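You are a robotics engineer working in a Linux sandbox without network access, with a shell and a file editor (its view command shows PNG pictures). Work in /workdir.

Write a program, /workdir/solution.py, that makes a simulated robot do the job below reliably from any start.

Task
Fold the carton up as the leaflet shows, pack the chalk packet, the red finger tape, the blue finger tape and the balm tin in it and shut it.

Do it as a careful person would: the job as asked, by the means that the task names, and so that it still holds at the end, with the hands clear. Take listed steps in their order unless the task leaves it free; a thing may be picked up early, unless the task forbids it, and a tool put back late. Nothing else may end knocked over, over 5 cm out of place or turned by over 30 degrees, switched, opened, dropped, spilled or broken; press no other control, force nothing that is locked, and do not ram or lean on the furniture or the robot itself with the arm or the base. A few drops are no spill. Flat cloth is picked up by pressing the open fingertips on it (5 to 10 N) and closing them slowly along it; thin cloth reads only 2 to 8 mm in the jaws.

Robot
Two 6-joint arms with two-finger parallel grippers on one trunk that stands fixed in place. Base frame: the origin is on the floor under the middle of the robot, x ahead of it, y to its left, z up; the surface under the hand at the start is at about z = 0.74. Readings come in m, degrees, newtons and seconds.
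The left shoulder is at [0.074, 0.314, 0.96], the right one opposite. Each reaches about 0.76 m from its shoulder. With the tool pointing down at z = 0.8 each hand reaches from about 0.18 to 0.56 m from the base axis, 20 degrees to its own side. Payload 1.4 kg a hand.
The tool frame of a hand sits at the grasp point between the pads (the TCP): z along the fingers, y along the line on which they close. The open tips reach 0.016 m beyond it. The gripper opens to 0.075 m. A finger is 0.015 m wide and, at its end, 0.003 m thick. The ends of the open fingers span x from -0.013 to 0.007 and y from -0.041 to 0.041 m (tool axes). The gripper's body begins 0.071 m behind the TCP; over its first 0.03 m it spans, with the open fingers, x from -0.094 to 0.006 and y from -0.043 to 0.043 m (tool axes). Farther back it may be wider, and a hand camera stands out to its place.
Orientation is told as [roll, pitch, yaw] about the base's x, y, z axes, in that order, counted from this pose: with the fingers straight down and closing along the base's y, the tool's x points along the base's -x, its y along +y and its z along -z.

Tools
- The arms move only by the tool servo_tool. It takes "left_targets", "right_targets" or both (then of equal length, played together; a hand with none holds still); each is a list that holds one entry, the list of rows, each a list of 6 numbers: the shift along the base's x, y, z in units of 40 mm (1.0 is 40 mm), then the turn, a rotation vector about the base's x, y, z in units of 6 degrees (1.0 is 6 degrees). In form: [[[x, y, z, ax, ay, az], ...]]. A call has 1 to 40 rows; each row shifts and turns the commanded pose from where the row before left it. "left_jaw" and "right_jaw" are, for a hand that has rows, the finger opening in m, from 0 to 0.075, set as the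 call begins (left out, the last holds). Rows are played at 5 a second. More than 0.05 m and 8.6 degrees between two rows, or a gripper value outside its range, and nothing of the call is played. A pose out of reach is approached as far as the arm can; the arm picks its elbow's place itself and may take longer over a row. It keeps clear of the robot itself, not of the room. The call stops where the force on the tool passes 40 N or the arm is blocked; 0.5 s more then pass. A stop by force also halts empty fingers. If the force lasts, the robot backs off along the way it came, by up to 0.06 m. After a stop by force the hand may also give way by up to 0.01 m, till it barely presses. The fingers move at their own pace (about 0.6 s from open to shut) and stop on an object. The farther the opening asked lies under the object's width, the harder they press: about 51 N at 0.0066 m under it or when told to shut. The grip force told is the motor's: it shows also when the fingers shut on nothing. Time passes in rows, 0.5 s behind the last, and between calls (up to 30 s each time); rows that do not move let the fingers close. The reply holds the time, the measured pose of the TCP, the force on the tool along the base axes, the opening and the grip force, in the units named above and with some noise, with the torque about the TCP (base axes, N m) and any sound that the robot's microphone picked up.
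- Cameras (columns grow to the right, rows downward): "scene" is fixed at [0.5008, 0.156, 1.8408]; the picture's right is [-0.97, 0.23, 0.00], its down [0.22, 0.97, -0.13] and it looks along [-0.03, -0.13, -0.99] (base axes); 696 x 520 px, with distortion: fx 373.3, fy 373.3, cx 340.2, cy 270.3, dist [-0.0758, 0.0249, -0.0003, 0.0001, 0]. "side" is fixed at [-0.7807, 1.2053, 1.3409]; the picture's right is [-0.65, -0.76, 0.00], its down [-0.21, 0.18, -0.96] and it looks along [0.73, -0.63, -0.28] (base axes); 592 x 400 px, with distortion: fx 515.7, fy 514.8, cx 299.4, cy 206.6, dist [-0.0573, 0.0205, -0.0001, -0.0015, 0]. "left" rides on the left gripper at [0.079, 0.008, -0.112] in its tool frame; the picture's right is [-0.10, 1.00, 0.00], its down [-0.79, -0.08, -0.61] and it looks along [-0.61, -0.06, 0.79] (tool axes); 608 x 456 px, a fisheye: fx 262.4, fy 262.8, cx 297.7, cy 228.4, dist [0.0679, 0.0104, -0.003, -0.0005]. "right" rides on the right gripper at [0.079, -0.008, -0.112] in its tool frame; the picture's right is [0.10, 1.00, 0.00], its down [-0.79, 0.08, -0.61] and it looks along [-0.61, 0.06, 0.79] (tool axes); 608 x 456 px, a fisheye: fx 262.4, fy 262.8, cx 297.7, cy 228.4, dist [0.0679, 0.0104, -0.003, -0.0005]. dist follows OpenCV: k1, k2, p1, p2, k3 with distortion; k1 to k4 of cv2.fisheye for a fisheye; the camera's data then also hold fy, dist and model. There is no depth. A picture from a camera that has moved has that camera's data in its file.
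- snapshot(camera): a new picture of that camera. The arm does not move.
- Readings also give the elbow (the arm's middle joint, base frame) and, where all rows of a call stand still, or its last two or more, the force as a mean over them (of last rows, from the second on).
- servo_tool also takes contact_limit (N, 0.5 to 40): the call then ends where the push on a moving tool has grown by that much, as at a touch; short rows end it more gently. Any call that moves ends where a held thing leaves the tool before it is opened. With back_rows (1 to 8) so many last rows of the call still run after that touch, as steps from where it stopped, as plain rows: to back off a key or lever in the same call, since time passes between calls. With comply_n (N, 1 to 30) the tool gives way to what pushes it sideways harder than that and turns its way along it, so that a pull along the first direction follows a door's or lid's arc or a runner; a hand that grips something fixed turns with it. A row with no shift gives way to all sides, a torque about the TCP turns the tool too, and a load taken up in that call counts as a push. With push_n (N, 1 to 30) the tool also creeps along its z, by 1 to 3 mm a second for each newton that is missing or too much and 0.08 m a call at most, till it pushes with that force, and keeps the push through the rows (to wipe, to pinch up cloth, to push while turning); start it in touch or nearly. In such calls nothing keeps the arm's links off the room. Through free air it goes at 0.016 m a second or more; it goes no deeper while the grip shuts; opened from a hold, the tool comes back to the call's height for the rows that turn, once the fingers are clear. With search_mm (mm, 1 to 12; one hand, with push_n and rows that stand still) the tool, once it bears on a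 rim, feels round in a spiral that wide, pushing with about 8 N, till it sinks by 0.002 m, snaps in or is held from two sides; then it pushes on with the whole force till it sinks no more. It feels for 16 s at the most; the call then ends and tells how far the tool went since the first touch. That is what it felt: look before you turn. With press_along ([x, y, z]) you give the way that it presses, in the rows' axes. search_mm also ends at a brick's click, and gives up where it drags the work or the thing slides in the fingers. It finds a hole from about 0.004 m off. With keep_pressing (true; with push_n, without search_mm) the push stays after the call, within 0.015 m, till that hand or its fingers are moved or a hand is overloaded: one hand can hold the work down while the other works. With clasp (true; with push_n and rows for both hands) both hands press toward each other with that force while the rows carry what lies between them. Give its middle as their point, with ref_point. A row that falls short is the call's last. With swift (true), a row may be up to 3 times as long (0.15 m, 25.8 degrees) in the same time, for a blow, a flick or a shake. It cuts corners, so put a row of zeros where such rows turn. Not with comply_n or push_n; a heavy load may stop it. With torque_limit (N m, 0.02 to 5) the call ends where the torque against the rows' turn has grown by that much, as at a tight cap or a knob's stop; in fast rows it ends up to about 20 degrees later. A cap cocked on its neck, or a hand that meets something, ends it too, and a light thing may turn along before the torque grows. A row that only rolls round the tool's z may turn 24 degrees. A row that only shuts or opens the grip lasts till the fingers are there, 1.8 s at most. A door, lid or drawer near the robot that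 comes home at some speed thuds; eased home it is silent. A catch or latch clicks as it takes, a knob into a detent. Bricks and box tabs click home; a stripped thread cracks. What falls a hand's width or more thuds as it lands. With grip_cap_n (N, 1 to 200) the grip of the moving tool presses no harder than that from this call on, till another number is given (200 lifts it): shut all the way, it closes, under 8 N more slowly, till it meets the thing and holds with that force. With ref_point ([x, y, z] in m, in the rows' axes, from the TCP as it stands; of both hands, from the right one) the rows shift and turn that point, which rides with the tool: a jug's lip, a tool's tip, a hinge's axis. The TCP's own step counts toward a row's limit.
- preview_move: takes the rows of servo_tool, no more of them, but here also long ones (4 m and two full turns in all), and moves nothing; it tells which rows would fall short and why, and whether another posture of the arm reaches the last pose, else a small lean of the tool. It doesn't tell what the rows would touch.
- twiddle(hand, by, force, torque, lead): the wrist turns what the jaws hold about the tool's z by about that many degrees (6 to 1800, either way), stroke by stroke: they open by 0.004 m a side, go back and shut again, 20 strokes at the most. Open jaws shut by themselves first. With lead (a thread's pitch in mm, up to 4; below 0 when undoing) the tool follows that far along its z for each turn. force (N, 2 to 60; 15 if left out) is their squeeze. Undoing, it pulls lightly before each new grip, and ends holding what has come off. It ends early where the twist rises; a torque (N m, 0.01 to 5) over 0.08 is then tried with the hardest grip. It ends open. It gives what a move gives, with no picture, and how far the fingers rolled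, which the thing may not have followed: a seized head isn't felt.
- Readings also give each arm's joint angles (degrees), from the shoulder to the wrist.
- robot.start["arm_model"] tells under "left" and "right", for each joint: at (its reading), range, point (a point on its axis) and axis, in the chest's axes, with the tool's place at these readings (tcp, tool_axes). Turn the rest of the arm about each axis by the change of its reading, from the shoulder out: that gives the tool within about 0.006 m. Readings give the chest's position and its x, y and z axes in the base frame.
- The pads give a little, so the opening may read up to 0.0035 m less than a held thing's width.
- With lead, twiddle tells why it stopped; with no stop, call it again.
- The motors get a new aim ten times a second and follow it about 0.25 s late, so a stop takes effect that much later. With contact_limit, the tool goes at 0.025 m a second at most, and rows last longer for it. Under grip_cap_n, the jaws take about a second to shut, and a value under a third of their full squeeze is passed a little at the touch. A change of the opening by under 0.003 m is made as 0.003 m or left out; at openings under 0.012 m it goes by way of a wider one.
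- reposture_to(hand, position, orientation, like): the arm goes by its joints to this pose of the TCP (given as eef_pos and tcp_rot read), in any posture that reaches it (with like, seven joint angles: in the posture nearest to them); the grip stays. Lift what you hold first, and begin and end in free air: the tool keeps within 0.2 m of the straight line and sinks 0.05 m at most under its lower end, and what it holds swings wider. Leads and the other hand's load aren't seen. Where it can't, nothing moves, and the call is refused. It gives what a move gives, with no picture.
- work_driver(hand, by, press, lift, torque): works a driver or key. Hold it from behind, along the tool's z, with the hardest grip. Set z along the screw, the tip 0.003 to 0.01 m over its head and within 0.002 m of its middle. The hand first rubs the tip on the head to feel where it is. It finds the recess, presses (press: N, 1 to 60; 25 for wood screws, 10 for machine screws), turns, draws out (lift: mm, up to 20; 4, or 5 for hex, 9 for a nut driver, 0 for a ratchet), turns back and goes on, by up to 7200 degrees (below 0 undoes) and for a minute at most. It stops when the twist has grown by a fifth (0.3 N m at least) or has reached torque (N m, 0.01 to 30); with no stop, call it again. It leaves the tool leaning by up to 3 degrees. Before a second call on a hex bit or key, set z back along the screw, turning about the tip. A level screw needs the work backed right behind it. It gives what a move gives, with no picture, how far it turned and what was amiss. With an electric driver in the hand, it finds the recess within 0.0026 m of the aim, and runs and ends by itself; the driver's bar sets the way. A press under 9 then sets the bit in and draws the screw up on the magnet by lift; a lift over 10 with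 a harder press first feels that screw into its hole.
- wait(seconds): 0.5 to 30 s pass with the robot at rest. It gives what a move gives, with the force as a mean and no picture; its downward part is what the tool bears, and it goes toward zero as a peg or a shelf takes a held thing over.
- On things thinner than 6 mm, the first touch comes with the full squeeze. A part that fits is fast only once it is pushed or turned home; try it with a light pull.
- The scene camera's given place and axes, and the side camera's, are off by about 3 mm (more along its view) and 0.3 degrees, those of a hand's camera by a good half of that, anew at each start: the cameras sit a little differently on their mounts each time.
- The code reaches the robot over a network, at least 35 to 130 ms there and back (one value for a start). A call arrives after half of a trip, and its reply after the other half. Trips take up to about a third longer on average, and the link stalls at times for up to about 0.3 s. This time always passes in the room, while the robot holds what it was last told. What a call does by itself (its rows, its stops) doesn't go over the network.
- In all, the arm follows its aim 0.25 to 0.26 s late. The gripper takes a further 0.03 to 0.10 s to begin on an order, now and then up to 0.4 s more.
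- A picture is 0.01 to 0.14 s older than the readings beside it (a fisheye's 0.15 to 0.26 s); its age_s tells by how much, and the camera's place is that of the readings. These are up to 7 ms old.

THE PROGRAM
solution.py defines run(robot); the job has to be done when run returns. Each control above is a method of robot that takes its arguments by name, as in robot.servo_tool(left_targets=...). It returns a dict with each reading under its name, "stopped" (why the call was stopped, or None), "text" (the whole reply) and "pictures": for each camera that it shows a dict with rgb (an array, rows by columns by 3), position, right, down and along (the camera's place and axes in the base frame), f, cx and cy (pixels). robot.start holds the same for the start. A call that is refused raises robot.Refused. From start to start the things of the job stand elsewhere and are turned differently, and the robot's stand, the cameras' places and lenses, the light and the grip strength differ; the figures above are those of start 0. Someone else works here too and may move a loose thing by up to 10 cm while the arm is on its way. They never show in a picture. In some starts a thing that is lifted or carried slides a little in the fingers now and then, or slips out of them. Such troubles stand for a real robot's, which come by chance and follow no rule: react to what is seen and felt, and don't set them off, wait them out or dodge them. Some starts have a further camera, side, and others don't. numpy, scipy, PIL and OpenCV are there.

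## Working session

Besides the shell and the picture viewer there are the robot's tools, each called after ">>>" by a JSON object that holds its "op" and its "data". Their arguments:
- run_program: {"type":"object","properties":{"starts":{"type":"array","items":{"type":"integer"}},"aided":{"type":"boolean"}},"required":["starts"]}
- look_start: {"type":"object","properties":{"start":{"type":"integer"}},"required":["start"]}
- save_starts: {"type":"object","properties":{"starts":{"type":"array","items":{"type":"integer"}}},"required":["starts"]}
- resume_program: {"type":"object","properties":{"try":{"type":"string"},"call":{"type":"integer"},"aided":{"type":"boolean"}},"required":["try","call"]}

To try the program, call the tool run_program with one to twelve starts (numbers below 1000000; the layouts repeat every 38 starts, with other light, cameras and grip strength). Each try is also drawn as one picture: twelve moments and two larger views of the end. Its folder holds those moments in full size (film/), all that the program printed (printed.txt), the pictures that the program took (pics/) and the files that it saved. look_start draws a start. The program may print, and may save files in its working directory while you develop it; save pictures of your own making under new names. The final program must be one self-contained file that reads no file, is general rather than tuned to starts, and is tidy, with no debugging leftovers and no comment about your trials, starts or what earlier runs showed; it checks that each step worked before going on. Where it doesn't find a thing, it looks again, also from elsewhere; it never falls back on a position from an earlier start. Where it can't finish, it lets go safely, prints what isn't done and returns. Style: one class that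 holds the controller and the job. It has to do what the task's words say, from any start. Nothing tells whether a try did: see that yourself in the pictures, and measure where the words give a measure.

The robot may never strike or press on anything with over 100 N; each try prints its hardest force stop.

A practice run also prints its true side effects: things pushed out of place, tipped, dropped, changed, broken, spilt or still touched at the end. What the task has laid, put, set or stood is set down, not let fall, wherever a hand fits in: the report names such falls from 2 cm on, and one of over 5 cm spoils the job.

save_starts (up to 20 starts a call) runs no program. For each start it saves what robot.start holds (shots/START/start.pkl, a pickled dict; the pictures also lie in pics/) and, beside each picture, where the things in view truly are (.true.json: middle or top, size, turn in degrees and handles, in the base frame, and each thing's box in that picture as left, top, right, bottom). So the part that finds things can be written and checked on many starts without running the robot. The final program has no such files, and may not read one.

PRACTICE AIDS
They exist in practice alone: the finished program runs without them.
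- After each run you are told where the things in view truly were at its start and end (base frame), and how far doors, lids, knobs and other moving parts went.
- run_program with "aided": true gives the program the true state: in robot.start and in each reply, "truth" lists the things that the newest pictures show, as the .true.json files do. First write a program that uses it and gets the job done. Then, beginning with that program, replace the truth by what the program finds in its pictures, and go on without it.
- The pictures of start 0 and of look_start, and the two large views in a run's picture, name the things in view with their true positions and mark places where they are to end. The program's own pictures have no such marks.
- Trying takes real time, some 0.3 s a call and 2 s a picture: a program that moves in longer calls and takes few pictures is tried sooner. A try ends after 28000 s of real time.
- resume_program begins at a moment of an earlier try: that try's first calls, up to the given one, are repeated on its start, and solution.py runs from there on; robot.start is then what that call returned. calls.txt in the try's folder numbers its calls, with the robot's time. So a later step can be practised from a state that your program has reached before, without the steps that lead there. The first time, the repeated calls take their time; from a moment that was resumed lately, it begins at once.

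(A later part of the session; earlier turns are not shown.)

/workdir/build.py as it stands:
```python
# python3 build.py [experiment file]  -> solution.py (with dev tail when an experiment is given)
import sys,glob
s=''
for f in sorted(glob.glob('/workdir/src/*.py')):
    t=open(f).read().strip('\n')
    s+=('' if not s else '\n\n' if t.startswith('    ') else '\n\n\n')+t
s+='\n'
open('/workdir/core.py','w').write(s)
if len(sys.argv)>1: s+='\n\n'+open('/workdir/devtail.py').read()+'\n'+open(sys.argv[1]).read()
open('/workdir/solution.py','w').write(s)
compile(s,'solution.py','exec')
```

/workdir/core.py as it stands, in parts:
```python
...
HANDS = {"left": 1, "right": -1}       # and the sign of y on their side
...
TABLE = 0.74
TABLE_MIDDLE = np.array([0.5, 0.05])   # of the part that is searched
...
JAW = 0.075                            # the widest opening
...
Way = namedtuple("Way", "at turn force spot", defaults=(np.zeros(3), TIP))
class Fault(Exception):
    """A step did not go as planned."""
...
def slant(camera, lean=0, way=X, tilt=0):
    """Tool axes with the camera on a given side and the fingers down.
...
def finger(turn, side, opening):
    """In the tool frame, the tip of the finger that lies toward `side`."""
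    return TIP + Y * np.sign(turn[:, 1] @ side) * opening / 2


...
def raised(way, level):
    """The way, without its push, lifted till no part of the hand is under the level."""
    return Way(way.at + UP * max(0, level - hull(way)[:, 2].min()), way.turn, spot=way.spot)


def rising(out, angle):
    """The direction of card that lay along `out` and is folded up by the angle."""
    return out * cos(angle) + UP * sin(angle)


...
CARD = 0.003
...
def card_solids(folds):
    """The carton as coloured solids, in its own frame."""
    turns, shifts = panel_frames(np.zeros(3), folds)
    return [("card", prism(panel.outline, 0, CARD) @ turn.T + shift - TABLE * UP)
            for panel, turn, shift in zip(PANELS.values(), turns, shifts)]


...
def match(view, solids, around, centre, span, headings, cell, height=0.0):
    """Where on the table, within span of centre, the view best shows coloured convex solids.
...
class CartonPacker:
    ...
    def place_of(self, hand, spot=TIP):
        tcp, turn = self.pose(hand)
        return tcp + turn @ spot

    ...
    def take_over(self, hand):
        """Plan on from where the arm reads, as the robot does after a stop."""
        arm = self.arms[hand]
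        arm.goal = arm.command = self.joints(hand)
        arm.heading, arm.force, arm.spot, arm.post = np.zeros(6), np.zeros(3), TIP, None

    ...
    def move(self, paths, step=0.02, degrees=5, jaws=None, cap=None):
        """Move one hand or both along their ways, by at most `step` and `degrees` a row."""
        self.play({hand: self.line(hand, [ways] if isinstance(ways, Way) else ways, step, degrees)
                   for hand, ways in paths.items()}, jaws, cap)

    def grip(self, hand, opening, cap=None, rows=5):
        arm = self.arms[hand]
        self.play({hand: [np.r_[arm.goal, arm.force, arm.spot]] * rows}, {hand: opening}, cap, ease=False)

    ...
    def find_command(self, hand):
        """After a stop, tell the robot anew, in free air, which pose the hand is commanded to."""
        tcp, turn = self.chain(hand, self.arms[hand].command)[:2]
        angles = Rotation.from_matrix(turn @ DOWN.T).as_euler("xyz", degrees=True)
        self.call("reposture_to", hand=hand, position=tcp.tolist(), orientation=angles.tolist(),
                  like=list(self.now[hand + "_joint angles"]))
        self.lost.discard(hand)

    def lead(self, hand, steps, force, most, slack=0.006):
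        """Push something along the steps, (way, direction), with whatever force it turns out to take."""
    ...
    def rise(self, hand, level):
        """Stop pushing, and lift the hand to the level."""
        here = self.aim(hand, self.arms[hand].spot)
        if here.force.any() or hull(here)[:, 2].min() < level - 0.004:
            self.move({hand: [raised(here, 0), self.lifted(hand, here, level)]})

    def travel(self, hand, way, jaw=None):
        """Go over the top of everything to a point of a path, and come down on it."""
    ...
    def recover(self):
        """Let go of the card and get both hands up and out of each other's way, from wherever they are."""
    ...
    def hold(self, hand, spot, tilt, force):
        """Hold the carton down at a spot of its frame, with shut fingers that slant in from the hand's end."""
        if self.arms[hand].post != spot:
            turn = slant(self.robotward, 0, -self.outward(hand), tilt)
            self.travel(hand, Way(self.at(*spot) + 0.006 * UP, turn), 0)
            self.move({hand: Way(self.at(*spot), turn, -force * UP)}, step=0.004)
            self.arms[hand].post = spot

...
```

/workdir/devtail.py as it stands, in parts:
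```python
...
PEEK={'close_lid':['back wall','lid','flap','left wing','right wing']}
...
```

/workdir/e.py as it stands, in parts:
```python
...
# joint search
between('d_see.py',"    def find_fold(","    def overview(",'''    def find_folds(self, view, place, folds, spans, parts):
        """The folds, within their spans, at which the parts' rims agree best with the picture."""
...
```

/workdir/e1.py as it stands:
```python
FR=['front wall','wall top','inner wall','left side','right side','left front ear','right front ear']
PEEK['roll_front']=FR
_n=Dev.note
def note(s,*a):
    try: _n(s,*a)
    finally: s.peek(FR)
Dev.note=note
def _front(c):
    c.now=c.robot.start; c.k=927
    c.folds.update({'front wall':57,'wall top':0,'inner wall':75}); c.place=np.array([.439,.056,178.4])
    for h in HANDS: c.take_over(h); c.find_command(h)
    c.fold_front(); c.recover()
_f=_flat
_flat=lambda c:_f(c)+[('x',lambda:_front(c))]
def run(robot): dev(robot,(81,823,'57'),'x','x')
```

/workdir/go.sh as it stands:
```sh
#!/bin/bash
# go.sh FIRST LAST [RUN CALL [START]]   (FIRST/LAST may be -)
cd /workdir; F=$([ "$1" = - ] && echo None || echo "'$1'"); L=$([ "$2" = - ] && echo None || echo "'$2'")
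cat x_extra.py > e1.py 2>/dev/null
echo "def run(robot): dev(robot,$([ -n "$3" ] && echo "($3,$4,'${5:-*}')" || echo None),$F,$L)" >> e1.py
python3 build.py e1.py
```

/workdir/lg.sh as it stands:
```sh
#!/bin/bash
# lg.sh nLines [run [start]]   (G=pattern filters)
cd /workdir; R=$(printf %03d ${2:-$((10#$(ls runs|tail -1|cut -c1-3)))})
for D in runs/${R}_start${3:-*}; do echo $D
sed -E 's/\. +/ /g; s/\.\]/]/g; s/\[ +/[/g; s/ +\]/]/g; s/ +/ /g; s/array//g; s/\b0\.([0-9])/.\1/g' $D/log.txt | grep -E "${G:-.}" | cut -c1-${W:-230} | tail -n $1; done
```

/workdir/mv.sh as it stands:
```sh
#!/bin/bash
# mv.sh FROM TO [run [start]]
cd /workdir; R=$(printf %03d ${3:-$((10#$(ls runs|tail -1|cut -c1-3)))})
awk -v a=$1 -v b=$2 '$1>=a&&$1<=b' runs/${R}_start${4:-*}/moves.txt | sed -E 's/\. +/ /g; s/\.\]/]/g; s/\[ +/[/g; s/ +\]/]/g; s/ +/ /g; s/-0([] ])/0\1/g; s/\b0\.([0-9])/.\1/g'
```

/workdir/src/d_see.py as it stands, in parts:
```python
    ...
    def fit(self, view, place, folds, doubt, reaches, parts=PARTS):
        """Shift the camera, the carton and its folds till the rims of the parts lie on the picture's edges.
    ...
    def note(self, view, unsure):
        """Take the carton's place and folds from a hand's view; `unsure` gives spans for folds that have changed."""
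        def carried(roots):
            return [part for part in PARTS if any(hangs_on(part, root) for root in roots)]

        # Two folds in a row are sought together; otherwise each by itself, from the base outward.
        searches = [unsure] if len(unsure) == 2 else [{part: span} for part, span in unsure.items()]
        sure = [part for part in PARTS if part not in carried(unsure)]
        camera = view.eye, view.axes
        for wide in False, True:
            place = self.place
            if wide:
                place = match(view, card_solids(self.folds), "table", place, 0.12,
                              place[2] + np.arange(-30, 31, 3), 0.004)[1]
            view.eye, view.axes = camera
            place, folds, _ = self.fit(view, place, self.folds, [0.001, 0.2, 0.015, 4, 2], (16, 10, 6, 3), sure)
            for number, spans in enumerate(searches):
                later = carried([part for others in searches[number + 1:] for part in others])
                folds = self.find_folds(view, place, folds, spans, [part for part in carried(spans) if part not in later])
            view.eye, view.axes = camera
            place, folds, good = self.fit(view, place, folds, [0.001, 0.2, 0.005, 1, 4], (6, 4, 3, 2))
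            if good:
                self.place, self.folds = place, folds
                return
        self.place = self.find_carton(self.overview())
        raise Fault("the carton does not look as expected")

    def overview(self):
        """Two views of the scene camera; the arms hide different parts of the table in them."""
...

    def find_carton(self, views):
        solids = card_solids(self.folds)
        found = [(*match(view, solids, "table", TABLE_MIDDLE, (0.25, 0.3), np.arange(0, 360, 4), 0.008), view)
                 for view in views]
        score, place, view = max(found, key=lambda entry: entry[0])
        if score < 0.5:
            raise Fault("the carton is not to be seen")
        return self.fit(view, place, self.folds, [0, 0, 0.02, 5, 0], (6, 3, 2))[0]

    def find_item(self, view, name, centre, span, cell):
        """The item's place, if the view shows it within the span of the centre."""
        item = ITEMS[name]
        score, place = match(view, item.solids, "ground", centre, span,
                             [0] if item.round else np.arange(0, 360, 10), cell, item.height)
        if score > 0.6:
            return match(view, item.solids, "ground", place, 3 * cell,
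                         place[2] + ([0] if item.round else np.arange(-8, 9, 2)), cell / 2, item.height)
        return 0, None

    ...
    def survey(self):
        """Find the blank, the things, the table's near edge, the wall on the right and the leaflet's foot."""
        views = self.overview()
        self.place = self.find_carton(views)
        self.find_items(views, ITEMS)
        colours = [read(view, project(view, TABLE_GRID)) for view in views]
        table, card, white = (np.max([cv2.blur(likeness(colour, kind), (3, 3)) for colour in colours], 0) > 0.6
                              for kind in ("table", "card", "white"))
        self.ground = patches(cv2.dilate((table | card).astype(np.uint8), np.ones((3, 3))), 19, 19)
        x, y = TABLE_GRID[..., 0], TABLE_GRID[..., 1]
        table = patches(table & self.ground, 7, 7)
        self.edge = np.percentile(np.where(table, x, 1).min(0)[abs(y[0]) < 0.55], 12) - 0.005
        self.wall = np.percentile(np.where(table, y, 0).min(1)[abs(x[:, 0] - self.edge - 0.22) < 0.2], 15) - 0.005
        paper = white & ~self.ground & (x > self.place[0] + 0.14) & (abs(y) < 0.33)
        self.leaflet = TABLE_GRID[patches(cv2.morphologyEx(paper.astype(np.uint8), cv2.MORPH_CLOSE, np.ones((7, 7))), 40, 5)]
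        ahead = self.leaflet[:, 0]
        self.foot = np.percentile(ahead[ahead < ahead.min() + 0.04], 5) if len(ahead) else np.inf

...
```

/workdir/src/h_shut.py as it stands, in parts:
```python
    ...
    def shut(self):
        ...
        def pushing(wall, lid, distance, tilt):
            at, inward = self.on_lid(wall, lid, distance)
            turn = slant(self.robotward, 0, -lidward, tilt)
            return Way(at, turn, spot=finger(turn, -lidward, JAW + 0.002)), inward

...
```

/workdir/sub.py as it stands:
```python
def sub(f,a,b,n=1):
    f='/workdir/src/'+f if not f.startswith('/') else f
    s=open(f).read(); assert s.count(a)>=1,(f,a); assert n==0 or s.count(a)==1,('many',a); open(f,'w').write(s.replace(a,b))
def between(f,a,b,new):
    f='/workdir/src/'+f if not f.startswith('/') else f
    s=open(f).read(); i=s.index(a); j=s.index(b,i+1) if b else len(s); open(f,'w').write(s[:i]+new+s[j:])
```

```bash
cd /workdir && W=150 ./lg.sh 40 | sed -n '5,22p'; ./mv.sh 1553 1660 81 58 | sed -E 's/dr \[[^]]*\] //; s/ g .*//'
```

```text
960 ~ fw=82 wt=59 iw=20 ls=86 rs=92 lfe=89 rfe=89 
963 ~ fw=88 wt=97 iw=33 ls=90 rs=92 lfe=90 rfe=90 
966 ~ fw=88 wt=97 iw=36 ls=90 rs=92 lfe=90 rfe=90 
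969 ~ fw=88 wt=98 iw=48 ls=90 rs=92 lfe=90 rfe=90 
972 ~ fw=89 wt=98 iw=61 ls=90 rs=92 lfe=90 rfe=90 
975 ~ fw=89 wt=97 iw=62 ls=90 rs=92 lfe=90 rfe=90 
978 ~ fw=89 wt=78 iw=90 ls=90 rs=92 lfe=90 rfe=90 
980 !! STOP stopped in row 1 (left hand): the held thing left the tool; the commanded pose is now the measured one
983 ~ fw=90 wt=74 iw=106 ls=89 rs=92 lfe=90 rfe=90 
985 ~ fw=90 wt=74 iw=106 ls=89 rs=92 lfe=90 rfe=90 
986 !! STOP stopped in row 1 (left hand): the force on the tool passed its limit at 40 N (the readings are from after the stop); the commanded pose is
986 !! FAULT Fault('stopped in row 1 (left hand): the force on the tool passed its limit at 40 N (the readings are from after the stop); the commanded
1003 le [.438 .052] 178.0 q=391,.74 e=[-.3 -1.6 -0] fw=86/90 wt=0/79 iw=80/100
1004 ~ fw=90 wt=79 iw=100 ls=89 rs=92 lfe=90 rfe=90 
1010 > roll_front
1017 ~ fw=90 wt=79 iw=100 ls=89 rs=92 lfe=90 rfe=90 
1020 ~ fw=90 wt=79 iw=100 ls=89 rs=92 lfe=90 rfe=90 
1023 ~ fw=90 wt=80 iw=100 ls=89 rs=92 lfe=90 rfe=90 
1554 r [55 -79 111] err [.3 -.3 .5] F [1 0 1] w .0
1556 r [53 -79 59] err [-1.7 -.2 -.5] F [0 0 0] w .0
1558 r [55 -78 59] err [.1 .9 6.5] F [0 1 -22] w .0
1561 l [-153 347 179] err [-1.2 .5 -2] F [0 0 2] w 75.0
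1563 l [0 289 233] err [-.5 .2 -2.7] F [-1 1 1] w 75.0
1565 l [3 289 101] err [2.8 -.4 1.8] F [-1 0 0] w 75.0
1567 l [-2 230 96] err [-2 1 -3.6] F [0 0 0] w 75.0
1570 l [-1 170 148] err [-1.5 -3.4 -1.2] F [-1 0 1] w 75.0
1573 l [0 130 165] err [-.6 -2.8 -2.5] F [0 0 0] w 75.0
1576 l [-1 100 175] err [-1 -2.4 .5] F [0 0 0] w 75.0
1579 l [-1 74 172] err [-.5 1.5 -3.2] F [0 -1 -1] w 75.0
1582 l [1 45 163] err [.8 2.6 -.8] F [-1 -1 -1] w 74.8
1585 l [0 20 145] err [.1 -1.3 2.5] F [0 -1 -1] w 75.0
1588 l [2 22 116] err [2.2 -1.8 3.2] F [0 -1 -1] w 75.0
1591 l [2 22 113] err [1.5 -8.4 20.3] F [0 -1 -4] w 74.8
1594 l [2 22 113] err [.9 -9.3 20.5] F [0 -2 -6] w 74.6
1597 l [2 21 114] err [1 -9.9 21.2] F [0 -4 -8] w 74.4
1600 l [2 21 114] err [1.1 -9.8 21] F [0 -4 -9] w 74.4
1603 l [3 14 109] err [2.3 -13.4 24.5] F [1 -3 -10] w 74.4
1606 l [3 10 105] err [2.2 -14.3 25.7] F [1 -3 -11] w 74.4
1609 r [0 -116 77] err [.1 -.6 -.7] F [0 0 -1] w .0
1612 r [1 -100 79] err [.6 -2 1] F [0 1 -1] w .0
1615 r [1 -89 76] err [.8 .9 .7] F [0 0 1] w .0
1618 r [2 -84 71] err [1.6 -2 .3] F [0 1 -1] w .0
1621 r [2 -83 66] err [1.3 -6.7 -1.7] F [0 2 -1] w .0
1624 r [2 -83 66] err [1.4 -6.9 -1.9] F [0 2 -1] w .0
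1627 r [2 -83 66] err [1.2 -6.9 -2.2] F [0 3 -1] w .0
1630 r [1 -83 65] err [.9 -7.3 -2.8] F [0 4 -1] w .0
1633 r [1 -80 60] err [.2 -9.9 -5.9] F [0 5 0] w .0
1636 r [3 -70 63] err [3.1 -.1 -2.5] F [0 4 2] w .0
1639 r [3 -62 62] err [3.9 7.9 3.9] F [0 3 0] w .0
1642 l [4 10 103] err [3.4 -13.1 26.7] F [1 -3 -10] w 74.6
1645 l [6 9 104] err [4.4 -13.9 27.5] F [1 -4 -14] w 74.4
1648 l [6 9 104] err [4.7 -14.1 27.8] F [1 -5 -16] w 74.4
1651 r [3 -60 60] err [4.1 9.9 5.1] F [0 3 1] w .0
1654 l [6 9 104] err [4.5 -13.5 31.3] F [1 -5 -16] w 73.9
1656 r [3 -59 59] err [4.2 10.6 4.4] F [0 2 1] w .0
1659 l [4 9 103] err [3 -11.2 34.8] F [1 -5 -17] w 73.9
```

```bash
cd /workdir && ./mv.sh 1585 1606 81 58 | cut -c1-70; for s in 42 43; do K=$(grep -m1 "> close_lid" runs/081_start$s/log.txt | cut -d' ' -f1); echo; ./mv.sh $((K+30)) $((K+50)) 81 $s | cut -c1-70; done; ./mv.sh 975 990 87 | cut -c1-90; python3 -c "
import cv2,numpy as np
a=cv2.imread('runs/081_start58/p1601ri.png'); b=cv2.imread('runs/081_start58/p1649ri.png')
g=lambda x:(255*(x/255.)**.7).astype(np.uint8)
cv2.imwrite('m1.png',g(np.hstack([a,b])))"
```

```text
1585 l [0 20 145] err [.1 -1.3 2.5] dr [0 0 0] F [0 -1 -1] w 75.0 g .0
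1588 l [2 22 116] err [2.2 -1.8 3.2] dr [-1 0 0] F [0 -1 -1] w 75.0 g 
1591 l [2 22 113] err [1.5 -8.4 20.3] dr [-3 0 0] F [0 -1 -4] w 74.8 g
1594 l [2 22 113] err [.9 -9.3 20.5] dr [-4 0 0] F [0 -2 -6] w 74.6 g 
1597 l [2 21 114] err [1 -9.9 21.2] dr [-4 0 0] F [0 -4 -8] w 74.4 g .
1600 l [2 21 114] err [1.1 -9.8 21] dr [-4 0 0] F [0 -4 -9] w 74.4 g .
1603 l [3 14 109] err [2.3 -13.4 24.5] dr [-4 0 0] F [1 -3 -10] w 74.4
1606 l [3 10 105] err [2.2 -14.3 25.7] dr [-4 0 0] F [1 -3 -11] w 74.4

1781 l [1 43 167] err [.9 1 2.8] dr [0 -1 0] F [0 -1 0] w 74.9 g .0
1784 l [-1 20 148] err [-.7 -1.2 5.1] dr [-1 0 0] F [0 -1 -1] w 75.0 g
1787 l [1 21 120] err [1.3 -2.8 7.3] dr [-1 -1 0] F [-1 0 -2] w 75.0 g
1790 l [0 21 118] err [.2 -3.3 4.6] dr [-1 -1 0] F [0 -1 -2] w 75.0 g 
1793 l [0 26 102] err [-.4 -4.9 8.9] dr [-2 -1 0] F [0 -1 -3] w 75.0 g
1796 l [0 28 95] err [-.2 -2.8 1.9] dr [0 0 0] F [0 -1 -3] w 75.0 g .1
1799 l [-1 22 85] err [-.8 -4.9 .4] dr [0 -1 -1] F [0 0 -3] w 75.0 g .

1620 r [-2 45 167] err [2.1 -2.9 3.4] dr [0 0 0] F [0 2 -1] w 74.6 g .
1623 r [-1 42 168] err [1.3 .7 3.8] dr [0 0 0] F [0 2 -1] w 74.6 g .2
1626 r [-1 19 149] err [1.4 2.3 6.4] dr [1 0 0] F [0 2 -2] w 74.6 g .1
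1629 r [-1 20 119] err [1.1 3.5 5.5] dr [1 0 0] F [0 1 -2] w 74.6 g .4
1632 r [1 27 97] err [-1.1 3.4 4] dr [1 0 0] F [0 1 -3] w 74.8 g .6
1635 r [2 21 90] err [-1.6 6.1 5.5] dr [1 0 1] F [1 1 -3] w 74.8 g .9
1638 r [1 20 83] err [-.9 4.5 3.3] dr [1 0 0] F [0 1 -3] w 74.8 g .4
977 l [5 -71 8] err [-5.3 -6.7 -12] dr [-3 1 0] F [0 2 -5] w 17.8 g 22.7
982 l [4 -75 8] err [-3.7 -2.4 -8.1] dr [-1 1 0] F [0 1 -5] w 8.4 g 60.3
984 l [3 -76 8] err [-3.5 -2.2 -7.9] dr [-1 1 0] F [0 1 -5] w 8.4 g 59.2
988 l [3 -86 5] err [1.8 6.8 2] dr [1 0 0] F [0 -1 -1] w 74.9 g .0
990 l [7 -87 65] err [-2.9 8.1 -65.7] dr [1 1 0] F [-2 1 26] w 74.9 g .0
```

View /workdir/m1.png

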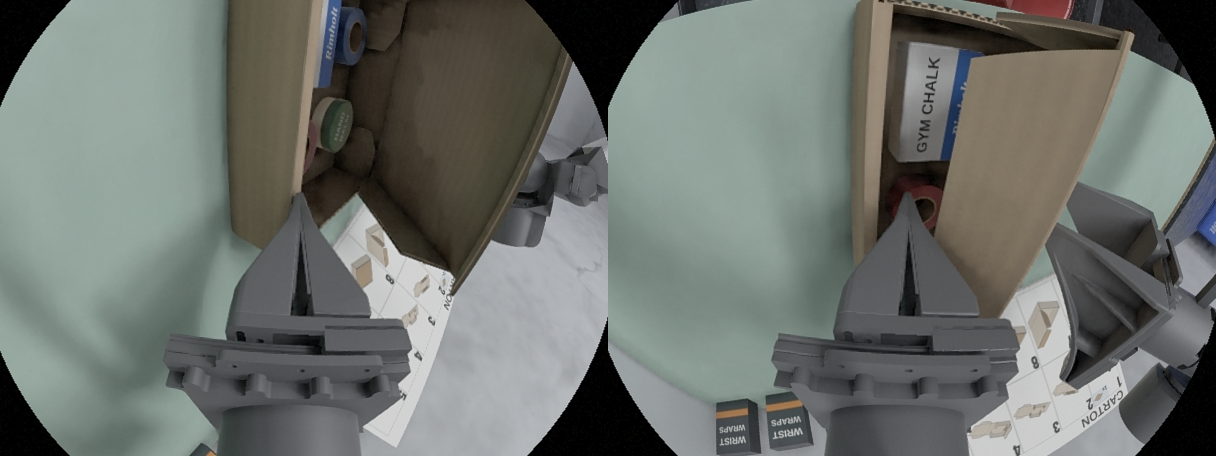

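```bash
cd /workdir && grep -A12 -E "^(977|980|982|984|986) servo" runs/087_start57/texts.txt | grep -E "servo_tool|left_eef|left_wrist_force|left_width|right_wrist_force" | cut -c1-150 | head -24;  grep -A12 -E "^(90[89]|91[01]) servo" runs/081_start57/texts.txt | grep -E "servo_tool|left_eef|left_wrist_force|left_width" | cut -c1-150; grep -h "STOP" runs/08[01]*/log.txt | grep -v "held thing" | cut -c1-110
```

```text
977 servo_tool time: 1002.9
left_eef_pos: [0.435, 0.1209, 0.7635]
left_wrist_force: [-4.0, 1.9, 3.3]
left_width: 0.0178
right_wrist_force: [-0.8, -2.2, 27.9]
980 servo_tool time: 1004.4
left_eef_pos: [0.436, 0.1243, 0.7645]
left_wrist_force: [-0.9, -1.0, 3.2]
left_width: 0.0084
right_wrist_force: [1.5, -1.5, 4.2]
982 servo_tool time: 1005.6
left_eef_pos: [0.4358, 0.1244, 0.7633]
left_wrist_force: [-1.4, 0.3, 6.9]
left_width: 0.0084
right_wrist_force: [-3.4, -4.1, 29.3]
984 servo_tool time: 1007.1
left_eef_pos: [0.4358, 0.1246, 0.7632]
left_wrist_force: [-3.3, 0.3, 7.2]
left_width: 0.0084
right_wrist_force: [-2.1, -3.0, 28.8]
986 servo_tool time: 1008.1
left_eef_pos: [0.4358, 0.127, 0.7596]
left_wrist_force: [-0.1, -0.3, 3.2]
left_width: 0.0304
908 servo_tool time: 943.3
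left_eef_pos: [0.4358, 0.126, 0.8012]
left_wrist_force: [2.2, 2.2, 23.6]
left_width: 0.0182
909 servo_tool time: 944.7
left_eef_pos: [0.4357, 0.126, 0.801]
left_wrist_force: [1.5, 2.6, 24.1]
left_width: 0.0171
910 servo_tool time: 946.3
left_eef_pos: [0.436, 0.13, 0.8004]
left_wrist_force: [0.5, 3.5, 22.8]
left_width: 0.0297
911 servo_tool time: 947.7
left_eef_pos: [0.434, 0.1224, 0.7593]
left_wrist_force: [-0.3, -0.9, 3.3]
left_width: 0.0598
670 !! STOP stopped in row 2 (left hand): the force on the tool passed its limit at 40 N (the readings are fro
911 !! STOP stopped in row 4 (left hand): the force on the tool passed its limit at 40 N (the readings are fro
1870 !! STOP stopped in row 17 (right hand): the arm was blocked; the commanded pose is now the measured one
1893 !! STOP stopped in row 7 (right hand): the arm was blocked; the commanded pose is now the measured one
```

```bash
cd /workdir && cat > ed.py <<'E'
from sub import *
between('f_fold.py','        for opening in 0.009, 0.03, 0.06:','        self.rise(hand, TABLE + 0.1)\n\n    def press_wall','''        self.grip(hand, 0.009, rows=4)
        self.move({hand: Way(self.at(0, -0.078, 0.012), slant(self.robotward))})
        for opening in 0.03, 0.06:
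            self.grip(hand, opening, rows=4)
''')
between('h_shut.py','        def guiding(y, z):','        post = raised(','''        def backing(wall, opening, tilt):
            turn, inward = slant(self.robotward, 0, -lidward, tilt), rising(lidward, wall + 90)
            at = self.at(0, 0.0815, CARD / 2) + rising(lidward, wall) * 0.038 - inward * 0.003
            return Way(at, turn, spot=finger(turn, lidward, opening + 0.002)), inward

        def guiding(y, z):
            return Way(self.at(0, y, z), slant(self.robotward, 0, lidward, 17))

        wall, lid = self.folds["back wall"], self.folds["lid"]
        self.hold(front, (-0.055 * self.near, -0.079, 0.053), 55, 20)
        if lid < 25:
            opening, steps = JAW, [pushing(angle, 5, 0.125, 45) for angle in (wall, 55, 70, 80, 90) if angle >= wall]
            steps += [pushing(90, *step) for step in ((20, 0.12, 45), (34, 0.11, 39), (44, 0.085, 32), (52, 0.066, 29))]
        else:       # a lid that is bent already would catch its wings behind the ears, so the wall itself is pushed up
            opening, steps = 0.01, [backing(angle, 0.01, 52) for angle in np.linspace(wall, 90, 5)]
        first = steps[0][0]
        self.travel(back, first._replace(at=first.at + lidward * 0.06), opening)
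        self.move({back: first})
        force = self.lead(back, steps[1:], 1.5, 7, slack=0.004)
        for opening, tilt in ((0.03, 48), (0.052, 42), (JAW, 35)) if opening < JAW else ():
            self.move({back: backing(90, opening, tilt)[0]._replace(force=-force * lidward)}, jaws={back: opening})
        steps = [pushing(90, 60, 0.064, 33), pushing(90, 65, 0.064, 32)]
        force = self.lead(back, steps, force, 8, slack=0.003)
        way, inward = steps[-1]
        if (way.at - self.place_of(back, way.spot)) @ inward > 0.011:
            raise Fault("the lid is caught")
''')
E
python3 ed.py; cat > x_extra.py <<'E'
PEEK['close_lid']=['back wall','lid','flap']
def _x(c):
    c.now=c.robot.start; c.k=1691
    c.folds.update({'back wall':55,'lid':41}); c.place=np.array([.407,-.092,354.8])
    for h in HANDS: c.take_over(h); c.find_command(h)
    c.shut(); c.recover()
_f=_flat
_flat=lambda c:_f(c)+[('x',lambda:_x(c))]
E
./go.sh shut shut 81 1547 58
```

```text
(no output)
```

>>> {"op": "resume_program", "data": {"try": "runs/081_start58", "call": 1547, "aided": true}}

```text
start 58: the program ran to its end; ended at 1877 s after 177 calls; force stops 0; side effects: none; picture: runs/088_start58/film.png
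truly, at the start (base frame, m): carton middle [0.471, 0.107, 0.741], turned -12.0 degrees; chalk packet middle [0.651, 0.482, 0.752], turned -173.0 degrees; carton inside top [0.472, 0.108, 0.743], turned -12.0 degrees; finger tape middle [0.516, 0.515, 0.75], turned 69.0 degrees; finger tape middle [0.535, -0.327, 0.75], turned -97.0 degrees; balm tin middle [0.503, -0.155, 0.75], turned 89.0 degrees; carton left back ear middle [0.375, 0.235, 0.741], turned to 0.0 degrees (shut 90.0, open 0.0); carton left front ear middle [0.33, 0.027, 0.741], turned to -0.0 degrees (shut 90.0, open 0.0); carton left side middle [0.353, 0.132, 0.741], turned to 0.0 degrees (shut 90.0, open 0.0); carton left lid wing middle [0.407, 0.336, 0.741], turned to 0.0 degrees (shut 90.0, open 0.0); carton back wall middle [0.494, 0.211, 0.741], turned to -0.0 degrees (shut 90.0, open 0.0); carton inner wall middle [0.437, -0.051, 0.741], turned to 0.0 degrees (shut 90.0, open 0.0); carton lid middle [0.515, 0.309, 0.741], turned to 0.0 degrees (shut 90.0, open 0.0); carton wall top middle [0.443, -0.025, 0.741], turned to -0.0 degrees (shut 90.0, open 0.0); carton front wall middle [0.449, 0.003, 0.741], turned to -0.0 degrees (shut 90.0, open 0.0); carton lid flap middle [0.535, 0.404, 0.741], turned to 0.0 degrees (shut 90.0, open 0.0)
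truly, at the end (base frame, m): carton middle [0.404, -0.028, 0.741], turned -4.0 degrees; chalk packet middle [0.361, -0.061, 0.755], turned 176.0 degrees; carton inside top [0.404, -0.027, 0.743], turned -4.0 degrees; finger tape middle [0.444, -0.067, 0.753], turned -47.0 degrees; finger tape middle [0.362, 0.008, 0.753], turned -8.0 degrees; balm tin middle [0.442, 0.004, 0.753], turned 159.0 degrees; carton wall top middle [0.398, -0.107, 0.791], turned to 89.7 degrees (shut 90.0, open 0.0); carton left front ear middle [0.332, -0.102, 0.765], turned to 89.6 degrees (shut 90.0, open 0.0); carton front wall middle [0.398, -0.11, 0.766], turned to 89.4 degrees (shut 90.0, open 0.0); carton inner wall middle [0.399, -0.103, 0.766], turned to 89.5 degrees (shut 90.0, open 0.0); carton lid flap middle [0.399, -0.098, 0.764], turned to 84.9 degrees (shut 90.0, open 0.0); carton lid middle [0.405, -0.021, 0.787], turned to 94.8 degrees (shut 90.0, open 0.0); carton left side middle [0.309, -0.021, 0.766], turned to 91.5 degrees (shut 90.0, open 0.0); carton left lid wing middle [0.313, -0.017, 0.768], turned to 90.5 degrees (shut 90.0, open 0.0); carton right front ear middle [0.466, -0.112, 0.766], turned to 89.6 degrees (shut 90.0, open 0.0); carton right lid wing middle [0.492, -0.03, 0.769], turned to 101.9 degrees (shut 90.0, open 0.0)
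truly, parts that move: carton left back ear turns from 90 (shut) to 0 (open) degrees: 0 at the start, -73.4 to 167.8 on the way, 89.7 at the end; carton left front ear turns from 90 (shut) to 0 (open) degrees: -0 at the start, -73.4 to 166.1 on the way, 89.6 at the end; carton left side turns from 90 (shut) to 0 (open) degrees: 0 at the start, 0 to 159.2 on the way, 91.5 at the end; carton left lid wing turns from 90 (shut) to 0 (open) degrees: 0 at the start, 0 to 172 on the way, 90.5 at the end; carton back wall turns from 90 (shut) to 0 (open) degrees: -0 at the start, -0.1 to 90.5 on the way, 87.6 at the end; carton inner wall turns from 90 (shut) to 0 (open) degrees: 0 at the start, -0.4 to 102.4 on the way, 89.5 at the end; carton lid turns from 90 (shut) to 0 (open) degrees: 0 at the start, -1.5 to 94.9 on the way, 94.8 at the end; carton wall top turns from 90 (shut) to 0 (open) degrees: -0 at the start, -0 to 97.8 on the way, 89.7 at the end
```

```bash
cd /workdir && W=150 ./lg.sh 90 | cut -d' ' -f2- | tr '\n' '|' | sed 's/~ //g; s/bw=90 //g'; ./go.sh x x 81 1547 58
```

```text
runs/088_start58|#### shut t=1761 real=0|ri [.414 -.018] 355.3 q=443,.82 e=[1.5 .6 .3] lw=97/90|> close_lid|f=55 |l=-1 f=55 |l=1 f=55 |l=3 f=55 |l=4 f=55 |l=6 f=55 |l=18 f=55 |l=33 f=55 |l=42 |l=50 f=55 |l=60 f=55 |l=63 f=55 |l=64 f=55 |l=64 f=55 |l=64 f=55 |l=64 f=57 |l=64 f=57 |l=64 f=57 |l=64 f=68 |l=64 f=70 |l=64 f=71 |l=64 f=73 |l=64 f=86 |l=63 f=86 |l=63 f=88 |l=63 f=97 |l=63 f=106 |l=63 f=107 |l=63 f=107 |l=64 f=107 |l=64 f=107 |bw=89 l=66 f=107 |bw=89 l=66 f=108 |l=66 f=109 |l=67 f=110 |l=68 f=111 |l=68 f=110 |bw=89 l=75 f=108 |bw=89 l=77 f=107 |bw=89 l=77 f=107 |bw=87 l=86 f=103 |bw=88 l=95 f=84 |> press_lid|ri [.404 -.03] 355.7 q=224,.71 e=[-.2 3.3 -.3] bw=84 l=94/95 f=57/85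 lw=97/90|#### end t=1875 real=163|truth {'ls': 92, 'lfe': 90, 'lbe': 90, 'iw': 90, 'wt': 90, 'fw': 89, 'bw': 88, 'lw': 90, 'l': 95, 'rfe': 90, 'f': 85, 'rw': 102, 'rbe': 89, 'rs':|
```

>>> {"op": "resume_program", "data": {"try": "runs/081_start58", "call": 1691, "aided": true}}

```text
start 58: the program ran to its end; ended at 2063 s after 233 calls; force stops 0; side effects: none; picture: runs/089_start58/film.png
truly, at the start (base frame, m): carton middle [0.471, 0.107, 0.741], turned -12.0 degrees; chalk packet middle [0.651, 0.482, 0.752], turned -173.0 degrees; carton inside top [0.472, 0.108, 0.743], turned -12.0 degrees; finger tape middle [0.516, 0.515, 0.75], turned 69.0 degrees; finger tape middle [0.535, -0.327, 0.75], turned -97.0 degrees; balm tin middle [0.503, -0.155, 0.75], turned 89.0 degrees; carton left back ear middle [0.375, 0.235, 0.741], turned to 0.0 degrees (shut 90.0, open 0.0); carton left front ear middle [0.33, 0.027, 0.741], turned to -0.0 degrees (shut 90.0, open 0.0); carton left side middle [0.353, 0.132, 0.741], turned to 0.0 degrees (shut 90.0, open 0.0); carton left lid wing middle [0.407, 0.336, 0.741], turned to 0.0 degrees (shut 90.0, open 0.0); carton back wall middle [0.494, 0.211, 0.741], turned to -0.0 degrees (shut 90.0, open 0.0); carton inner wall middle [0.437, -0.051, 0.741], turned to 0.0 degrees (shut 90.0, open 0.0); carton lid middle [0.515, 0.309, 0.741], turned to 0.0 degrees (shut 90.0, open 0.0); carton wall top middle [0.443, -0.025, 0.741], turned to -0.0 degrees (shut 90.0, open 0.0); carton front wall middle [0.449, 0.003, 0.741], turned to -0.0 degrees (shut 90.0, open 0.0); carton lid flap middle [0.535, 0.404, 0.741], turned to 0.0 degrees (shut 90.0, open 0.0)
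truly, at the end (base frame, m): carton middle [0.398, -0.191, 0.741], turned -6.0 degrees; chalk packet middle [0.354, -0.222, 0.755], turned 175.0 degrees; carton inside top [0.398, -0.189, 0.743], turned -6.0 degrees; finger tape middle [0.437, -0.228, 0.753], turned -49.0 degrees; finger tape middle [0.356, -0.152, 0.753], turned -9.0 degrees; balm tin middle [0.436, -0.158, 0.753], turned 158.0 degrees; carton wall top middle [0.39, -0.269, 0.79], turned to 91.7 degrees (shut 90.0, open 0.0); carton inner wall middle [0.391, -0.265, 0.766], turned to 87.5 degrees (shut 90.0, open 0.0); carton front wall middle [0.39, -0.273, 0.766], turned to 89.4 degrees (shut 90.0, open 0.0); carton right side middle [0.493, -0.201, 0.766], turned to 91.5 degrees (shut 90.0, open 0.0); carton right lid wing middle [0.495, -0.107, 0.855], turned to 102.9 degrees (shut 90.0, open 0.0); carton lid flap middle [0.407, -0.1, 0.942], turned to 46.8 degrees (shut 90.0, open 0.0); carton left side middle [0.303, -0.181, 0.766], turned to 91.5 degrees (shut 90.0, open 0.0); carton lid middle [0.409, -0.08, 0.853], turned to 47.1 degrees (shut 90.0, open 0.0); carton right back ear middle [0.474, -0.12, 0.765], turned to 90.2 degrees (shut 90.0, open 0.0); carton left lid wing middle [0.316, -0.09, 0.855], turned to 89.5 degrees (shut 90.0, open 0.0)
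truly, parts that move: carton left back ear turns from 90 (shut) to 0 (open) degrees: 0 at the start, 0 to 95.9 on the way, 90.4 at the end; carton left front ear turns from 90 (shut) to 0 (open) degrees: -0 at the start, -0 to -0 on the way, -0 at the end; carton left side turns from 90 (shut) to 0 (open) degrees: 0 at the start, 0 to 91.6 on the way, 91.5 at the end; carton left lid wing turns from 90 (shut) to 0 (open) degrees: 0 at the start, 0 to 90.5 on the way, 89.5 at the end; carton back wall turns from 90 (shut) to 0 (open) degrees: -0 at the start, -0 to 90.5 on the way, 45.9 at the end; carton inner wall turns from 90 (shut) to 0 (open) degrees: 0 at the start, 0 to 89.3 on the way, 87.5 at the end; carton lid turns from 90 (shut) to 0 (open) degrees: 0 at the start, -1.4 to 85.6 on the way, 47.1 at the end; carton wall top turns from 90 (shut) to 0 (open) degrees: -0 at the start, -0 to 91.7 on the way, 91.7 at the end
Trying again: the carton does not look as expected
Trying again: the carton does not look as expected
Trying again: the carton does not look as expected
Trying again: the carton does not look as expected
```

```bash
cd /workdir && W=150 ./lg.sh 90 | cut -d' ' -f2- | tr '\n' '|' | sed 's/~ //g; s/bw=90 //g'
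```

```text
runs/089_start58|#### shut t=1870 real=1|ri [.409 -.093] 354.6 q=261,.67 e=[.9 .8 -.4]|> close_lid|bw=51 l=47 f=52 |bw=66 l=47 |bw=76 l=47 f=52 |bw=81 l=47 f=52 |bw=87 l=47 f=52 |l=47 f=52 |l=47 f=52 |l=47 f=52 |l=47 f=52 |l=50 f=52 |l=52 f=52 |l=56 f=52 |bw=84 l=68 f=52 |bw=85 l=75 f=52 |bw=86 l=76 f=52 |bw=86 l=76 f=52 |bw=86 l=77 f=60 |bw=86 l=77 f=61 |bw=86 l=77 f=73 |bw=86 l=77 f=76 |bw=86 l=77 f=77 |bw=86 l=77 f=77 |bw=86 l=79 f=78 |bw=86 l=79 f=78 |bw=86 l=79 f=78 |bw=86 l=79 f=78 |bw=86 l=79 f=78 |bw=86 l=79 f=78 |bw=86 l=79 f=79 |bw=86 l=79 f=79 |bw=86 l=79 f=80 |bw=86 l=79 f=80 |bw=86 l=79 f=80 |bw=86 l=79 f=80 |bw=86 l=79 f=80 |bw=86 l=79 f=80 |bw=86 l=79 f=80 |bw=86 l=79 f=80 |bw=86 l=79 f=80 |bw=86 l=79 f=80 |bw=86 l=79 f=80 |l=86 f=41 |> press_lid|sc [.444 -.188] 84.3 q=45,.14 e=[45.7 7.9 90.3] bw=88 l=94/51 f=55/46|!! FAULT Fault('the carton does not look as expected') [('look', 1666), ('peer', 1028), ('note', 1775), ('note', 804)] |sc [.443 -.188] 82.0 q=107,.29 e=[45 8.6 88] bw=88 l=94/47 f=55/47|!! FAULT Fault('the carton does not look as expected') [('look', 1666), ('peer', 1028), ('note', 1775), ('note', 804)] |sc [.444 -.197] 84.0 q=96,.28 e=[46.4 -.6 90] bw=88 l=94/47 f=55/47|!! FAULT Fault('the carton does not look as expected') [('look', 1666), ('peer', 1028), ('note', 1775), ('note', 804)] |sc [.439 -.191] 79.0 q=77,.22 e=[41 5.4 85] bw=88 l=94/47 f=55/47|!! FAULT Fault('the carton does not look as expected') [('look', 1666), ('peer', 1028), ('note', 1775), ('note', 804)] |ri [.417 -.184] 84.2 q=128,.56 e=[18.8 12.2 90.2] bw=91 l=0/47 f=55/47|EXC [('dev', 1836), ('<lambda>', 1848), ('_x', 1846), ('f', 1821), ('shut', 1678), ('persist', 454)] Fault('the lid does not stay shut')|truth {'ls': 92, 'lfe': 90, 'lbe': 90, 'iw': 88, 'wt': 92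, 'fw': 89, 'bw': 46, 'lw': 90, 'l': 47, 'rfe': 90, 'f': 47, 'rw': 103, 'rbe': 90, 'rs':|
```

```bash
cd /workdir && cat > ed.py <<'E'
from sub import *
between('h_shut.py','        for opening, tilt in ((0.03','        force = self.lead(back, steps, force, 8','''        if opening < JAW:
            for opening, tilt in (0.03, 48), (0.052, 42), (JAW, 35):
                self.move({back: backing(90, opening, tilt)[0]._replace(force=-force * lidward)}, jaws={back: opening})
            force = 1.5
        steps = [pushing(90, 60, 0.064, 33)] + [pushing(90, 64.5, 0.064, 32)] * 3
''')
sub('d_see.py','''                place = match(view, card_solids(self.folds), "table", place, 0.12,
                              place[2] + np.arange(-30, 31, 3), 0.004)[1]
''','''                place = max((match(view, card_solids(guess), "table", place, 0.14, headings, 0.004) for guess in guesses),
                            key=lambda entry: entry[0])[1]
''')
sub('d_see.py','''        camera = view.eye, view.axes
''','''        guesses = self.folds, {**self.folds, **{part: np.mean(span) for part, span in unsure.items()}}
        camera, headings = (view.eye, view.axes), self.place[2] + np.arange(-36, 37, 3)
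''')
sub('d_see.py','self.place = self.find_carton(self.overview())','self.place = self.find_carton(self.overview(), guesses, headings)')
between('d_see.py','    def find_carton(','    def find_item(','''    def find_carton(self, views, guesses, headings):
        """The carton's place in the scene camera's views, given guesses of its folds."""
        found = [(*match(view, card_solids(folds), "table", TABLE_MIDDLE, (0.25, 0.35), headings, 0.008), view, folds)
                 for view in views for folds in guesses]
        score, place, view, folds = max(found, key=lambda entry: entry[0])
        if score < 0.5:
            raise Fault("the carton is not to be seen")
        return self.fit(view, place, folds, [0, 0, 0.02, 5, 5], (6, 3, 2))[0]

''')
sub('d_see.py','self.place = self.find_carton(views)','self.place = self.find_carton(views, [self.folds], np.arange(0, 360, 4))')
E
python3 ed.py; ./go.sh x x 81 1547 58
```

```text
(no output)
```

>>> {"op": "resume_program", "data": {"try": "runs/081_start58", "call": 1691, "aided": true}}

```text
start 58: the program ran to its end; ended at 1992 s after 173 calls; force stops 0; side effects: none; picture: runs/090_start58/film.png
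truly, at the start (base frame, m): carton middle [0.471, 0.107, 0.741], turned -12.0 degrees; chalk packet middle [0.651, 0.482, 0.752], turned -173.0 degrees; carton inside top [0.472, 0.108, 0.743], turned -12.0 degrees; finger tape middle [0.516, 0.515, 0.75], turned 69.0 degrees; finger tape middle [0.535, -0.327, 0.75], turned -97.0 degrees; balm tin middle [0.503, -0.155, 0.75], turned 89.0 degrees; carton left back ear middle [0.375, 0.235, 0.741], turned to 0.0 degrees (shut 90.0, open 0.0); carton left front ear middle [0.33, 0.027, 0.741], turned to -0.0 degrees (shut 90.0, open 0.0); carton left side middle [0.353, 0.132, 0.741], turned to 0.0 degrees (shut 90.0, open 0.0); carton left lid wing middle [0.407, 0.336, 0.741], turned to 0.0 degrees (shut 90.0, open 0.0); carton back wall middle [0.494, 0.211, 0.741], turned to -0.0 degrees (shut 90.0, open 0.0); carton inner wall middle [0.437, -0.051, 0.741], turned to 0.0 degrees (shut 90.0, open 0.0); carton lid middle [0.515, 0.309, 0.741], turned to 0.0 degrees (shut 90.0, open 0.0); carton wall top middle [0.443, -0.025, 0.741], turned to -0.0 degrees (shut 90.0, open 0.0); carton front wall middle [0.449, 0.003, 0.741], turned to -0.0 degrees (shut 90.0, open 0.0); carton lid flap middle [0.535, 0.404, 0.741], turned to 0.0 degrees (shut 90.0, open 0.0)
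truly, at the end (base frame, m): carton middle [0.4, -0.14, 0.741], turned -2.0 degrees; chalk packet middle [0.359, -0.184, 0.755], turned 179.0 degrees; carton inside top [0.4, -0.138, 0.743], turned -2.0 degrees; finger tape middle [0.444, -0.187, 0.753], turned -40.0 degrees; finger tape middle [0.356, -0.135, 0.753], turned -4.0 degrees; balm tin middle [0.436, -0.138, 0.753], turned 162.0 degrees; carton wall top middle [0.398, -0.218, 0.79], turned to 94.0 degrees (shut 90.0, open 0.0); carton front wall middle [0.398, -0.222, 0.766], turned to 89.5 degrees (shut 90.0, open 0.0); carton inner wall middle [0.398, -0.215, 0.766], turned to 85.1 degrees (shut 90.0, open 0.0); carton left side middle [0.304, -0.137, 0.766], turned to 91.3 degrees (shut 90.0, open 0.0); carton left lid wing middle [0.31, -0.061, 0.854], turned to 89.4 degrees (shut 90.0, open 0.0); carton lid flap middle [0.402, -0.081, 0.937], turned to 54.0 degrees (shut 90.0, open 0.0); carton left back ear middle [0.334, -0.059, 0.765], turned to 88.9 degrees (shut 90.0, open 0.0); carton right side middle [0.496, -0.143, 0.766], turned to 91.3 degrees (shut 90.0, open 0.0); carton lid middle [0.403, -0.045, 0.855], turned to 50.7 degrees (shut 90.0, open 0.0); carton right lid wing middle [0.49, -0.067, 0.854], turned to 102.9 degrees (shut 90.0, open 0.0)
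truly, parts that move: carton left back ear turns from 90 (shut) to 0 (open) degrees: 0 at the start, 0 to 114 on the way, 88.9 at the end; carton left front ear turns from 90 (shut) to 0 (open) degrees: -0 at the start, -0 to -0 on the way, -0 at the end; carton left side turns from 90 (shut) to 0 (open) degrees: 0 at the start, 0 to 91.6 on the way, 91.3 at the end; carton left lid wing turns from 90 (shut) to 0 (open) degrees: 0 at the start, 0 to 89.9 on the way, 89.4 at the end; carton back wall turns from 90 (shut) to 0 (open) degrees: -0 at the start, -0 to 91.4 on the way, 73.7 at the end; carton inner wall turns from 90 (shut) to 0 (open) degrees: 0 at the start, 0 to 89.3 on the way, 85.1 at the end; carton lid turns from 90 (shut) to 0 (open) degrees: 0 at the start, 0 to 87.6 on the way, 50.7 at the end; carton wall top turns from 90 (shut) to 0 (open) degrees: -0 at the start, -0 to 95 on the way, 94 at the end
```

```bash
cd /workdir && W=150 ./lg.sh 90 | cut -d' ' -f2- | tr '\n' '|' | sed 's/~ //g; s/bw=90 //g'
```

```text
runs/090_start58|#### shut t=1870 real=1|ri [.409 -.093] 354.6 q=259,.68 e=[.8 .8 -.4]|> close_lid|bw=51 l=47 f=52 |bw=65 l=47 |bw=77 l=47 |bw=82 l=47 f=52 |bw=88 l=47 f=52 |l=47 f=52 |l=47 f=52 |l=47 f=52 |l=47 f=52 |bw=91 l=48 f=52 tilt7|bw=91 l=52 f=52 tilt20|bw=91 l=45 f=93 tilt44|bw=91 l=49 f=60 tilt35|bw=91 l=53 f=58 tilt28|bw=91 l=69 f=62 |bw=91 l=69 f=62 |bw=91 l=69 f=62 |bw=88 l=61 f=69 |bw=89 l=56 f=88 |bw=89 l=55 f=92 |bw=89 l=55 f=96 |bw=89 l=54 f=98 |bw=89 l=52 f=109 |bw=89 l=52 f=111 |bw=89 l=53 f=122 |bw=83 l=59 f=122 |bw=82 l=60 f=122 |bw=82 l=60 f=122 |bw=81 l=61 f=122 |bw=81 l=61 f=123 |bw=81 l=61 f=124 |bw=80 l=61 f=124 |bw=80 l=60 f=127 |bw=80 l=60 f=127 |bw=79 l=60 f=128 |bw=79 l=60 f=128 |bw=79 l=60 f=128 |bw=79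 l=60 f=129 |bw=79 l=60 f=129 |bw=79 l=60 f=129 |bw=87 l=61 f=77 |> press_lid|ri [.392 -.14] 360.5 q=121,.45 e=[-8.5 5 2.5] bw=80 l=97/51 rs=84/91|#### end t=1992 real=208|truth {'ls': 91, 'lfe': 90, 'lbe': 89, 'iw': 85, 'wt': 94, 'fw': 90, 'bw': 87, 'lw': 89, 'l': 51, 'rfe': 90, 'f': 54, 'rw': 103, 'rbe': 90, 'rs':|
```

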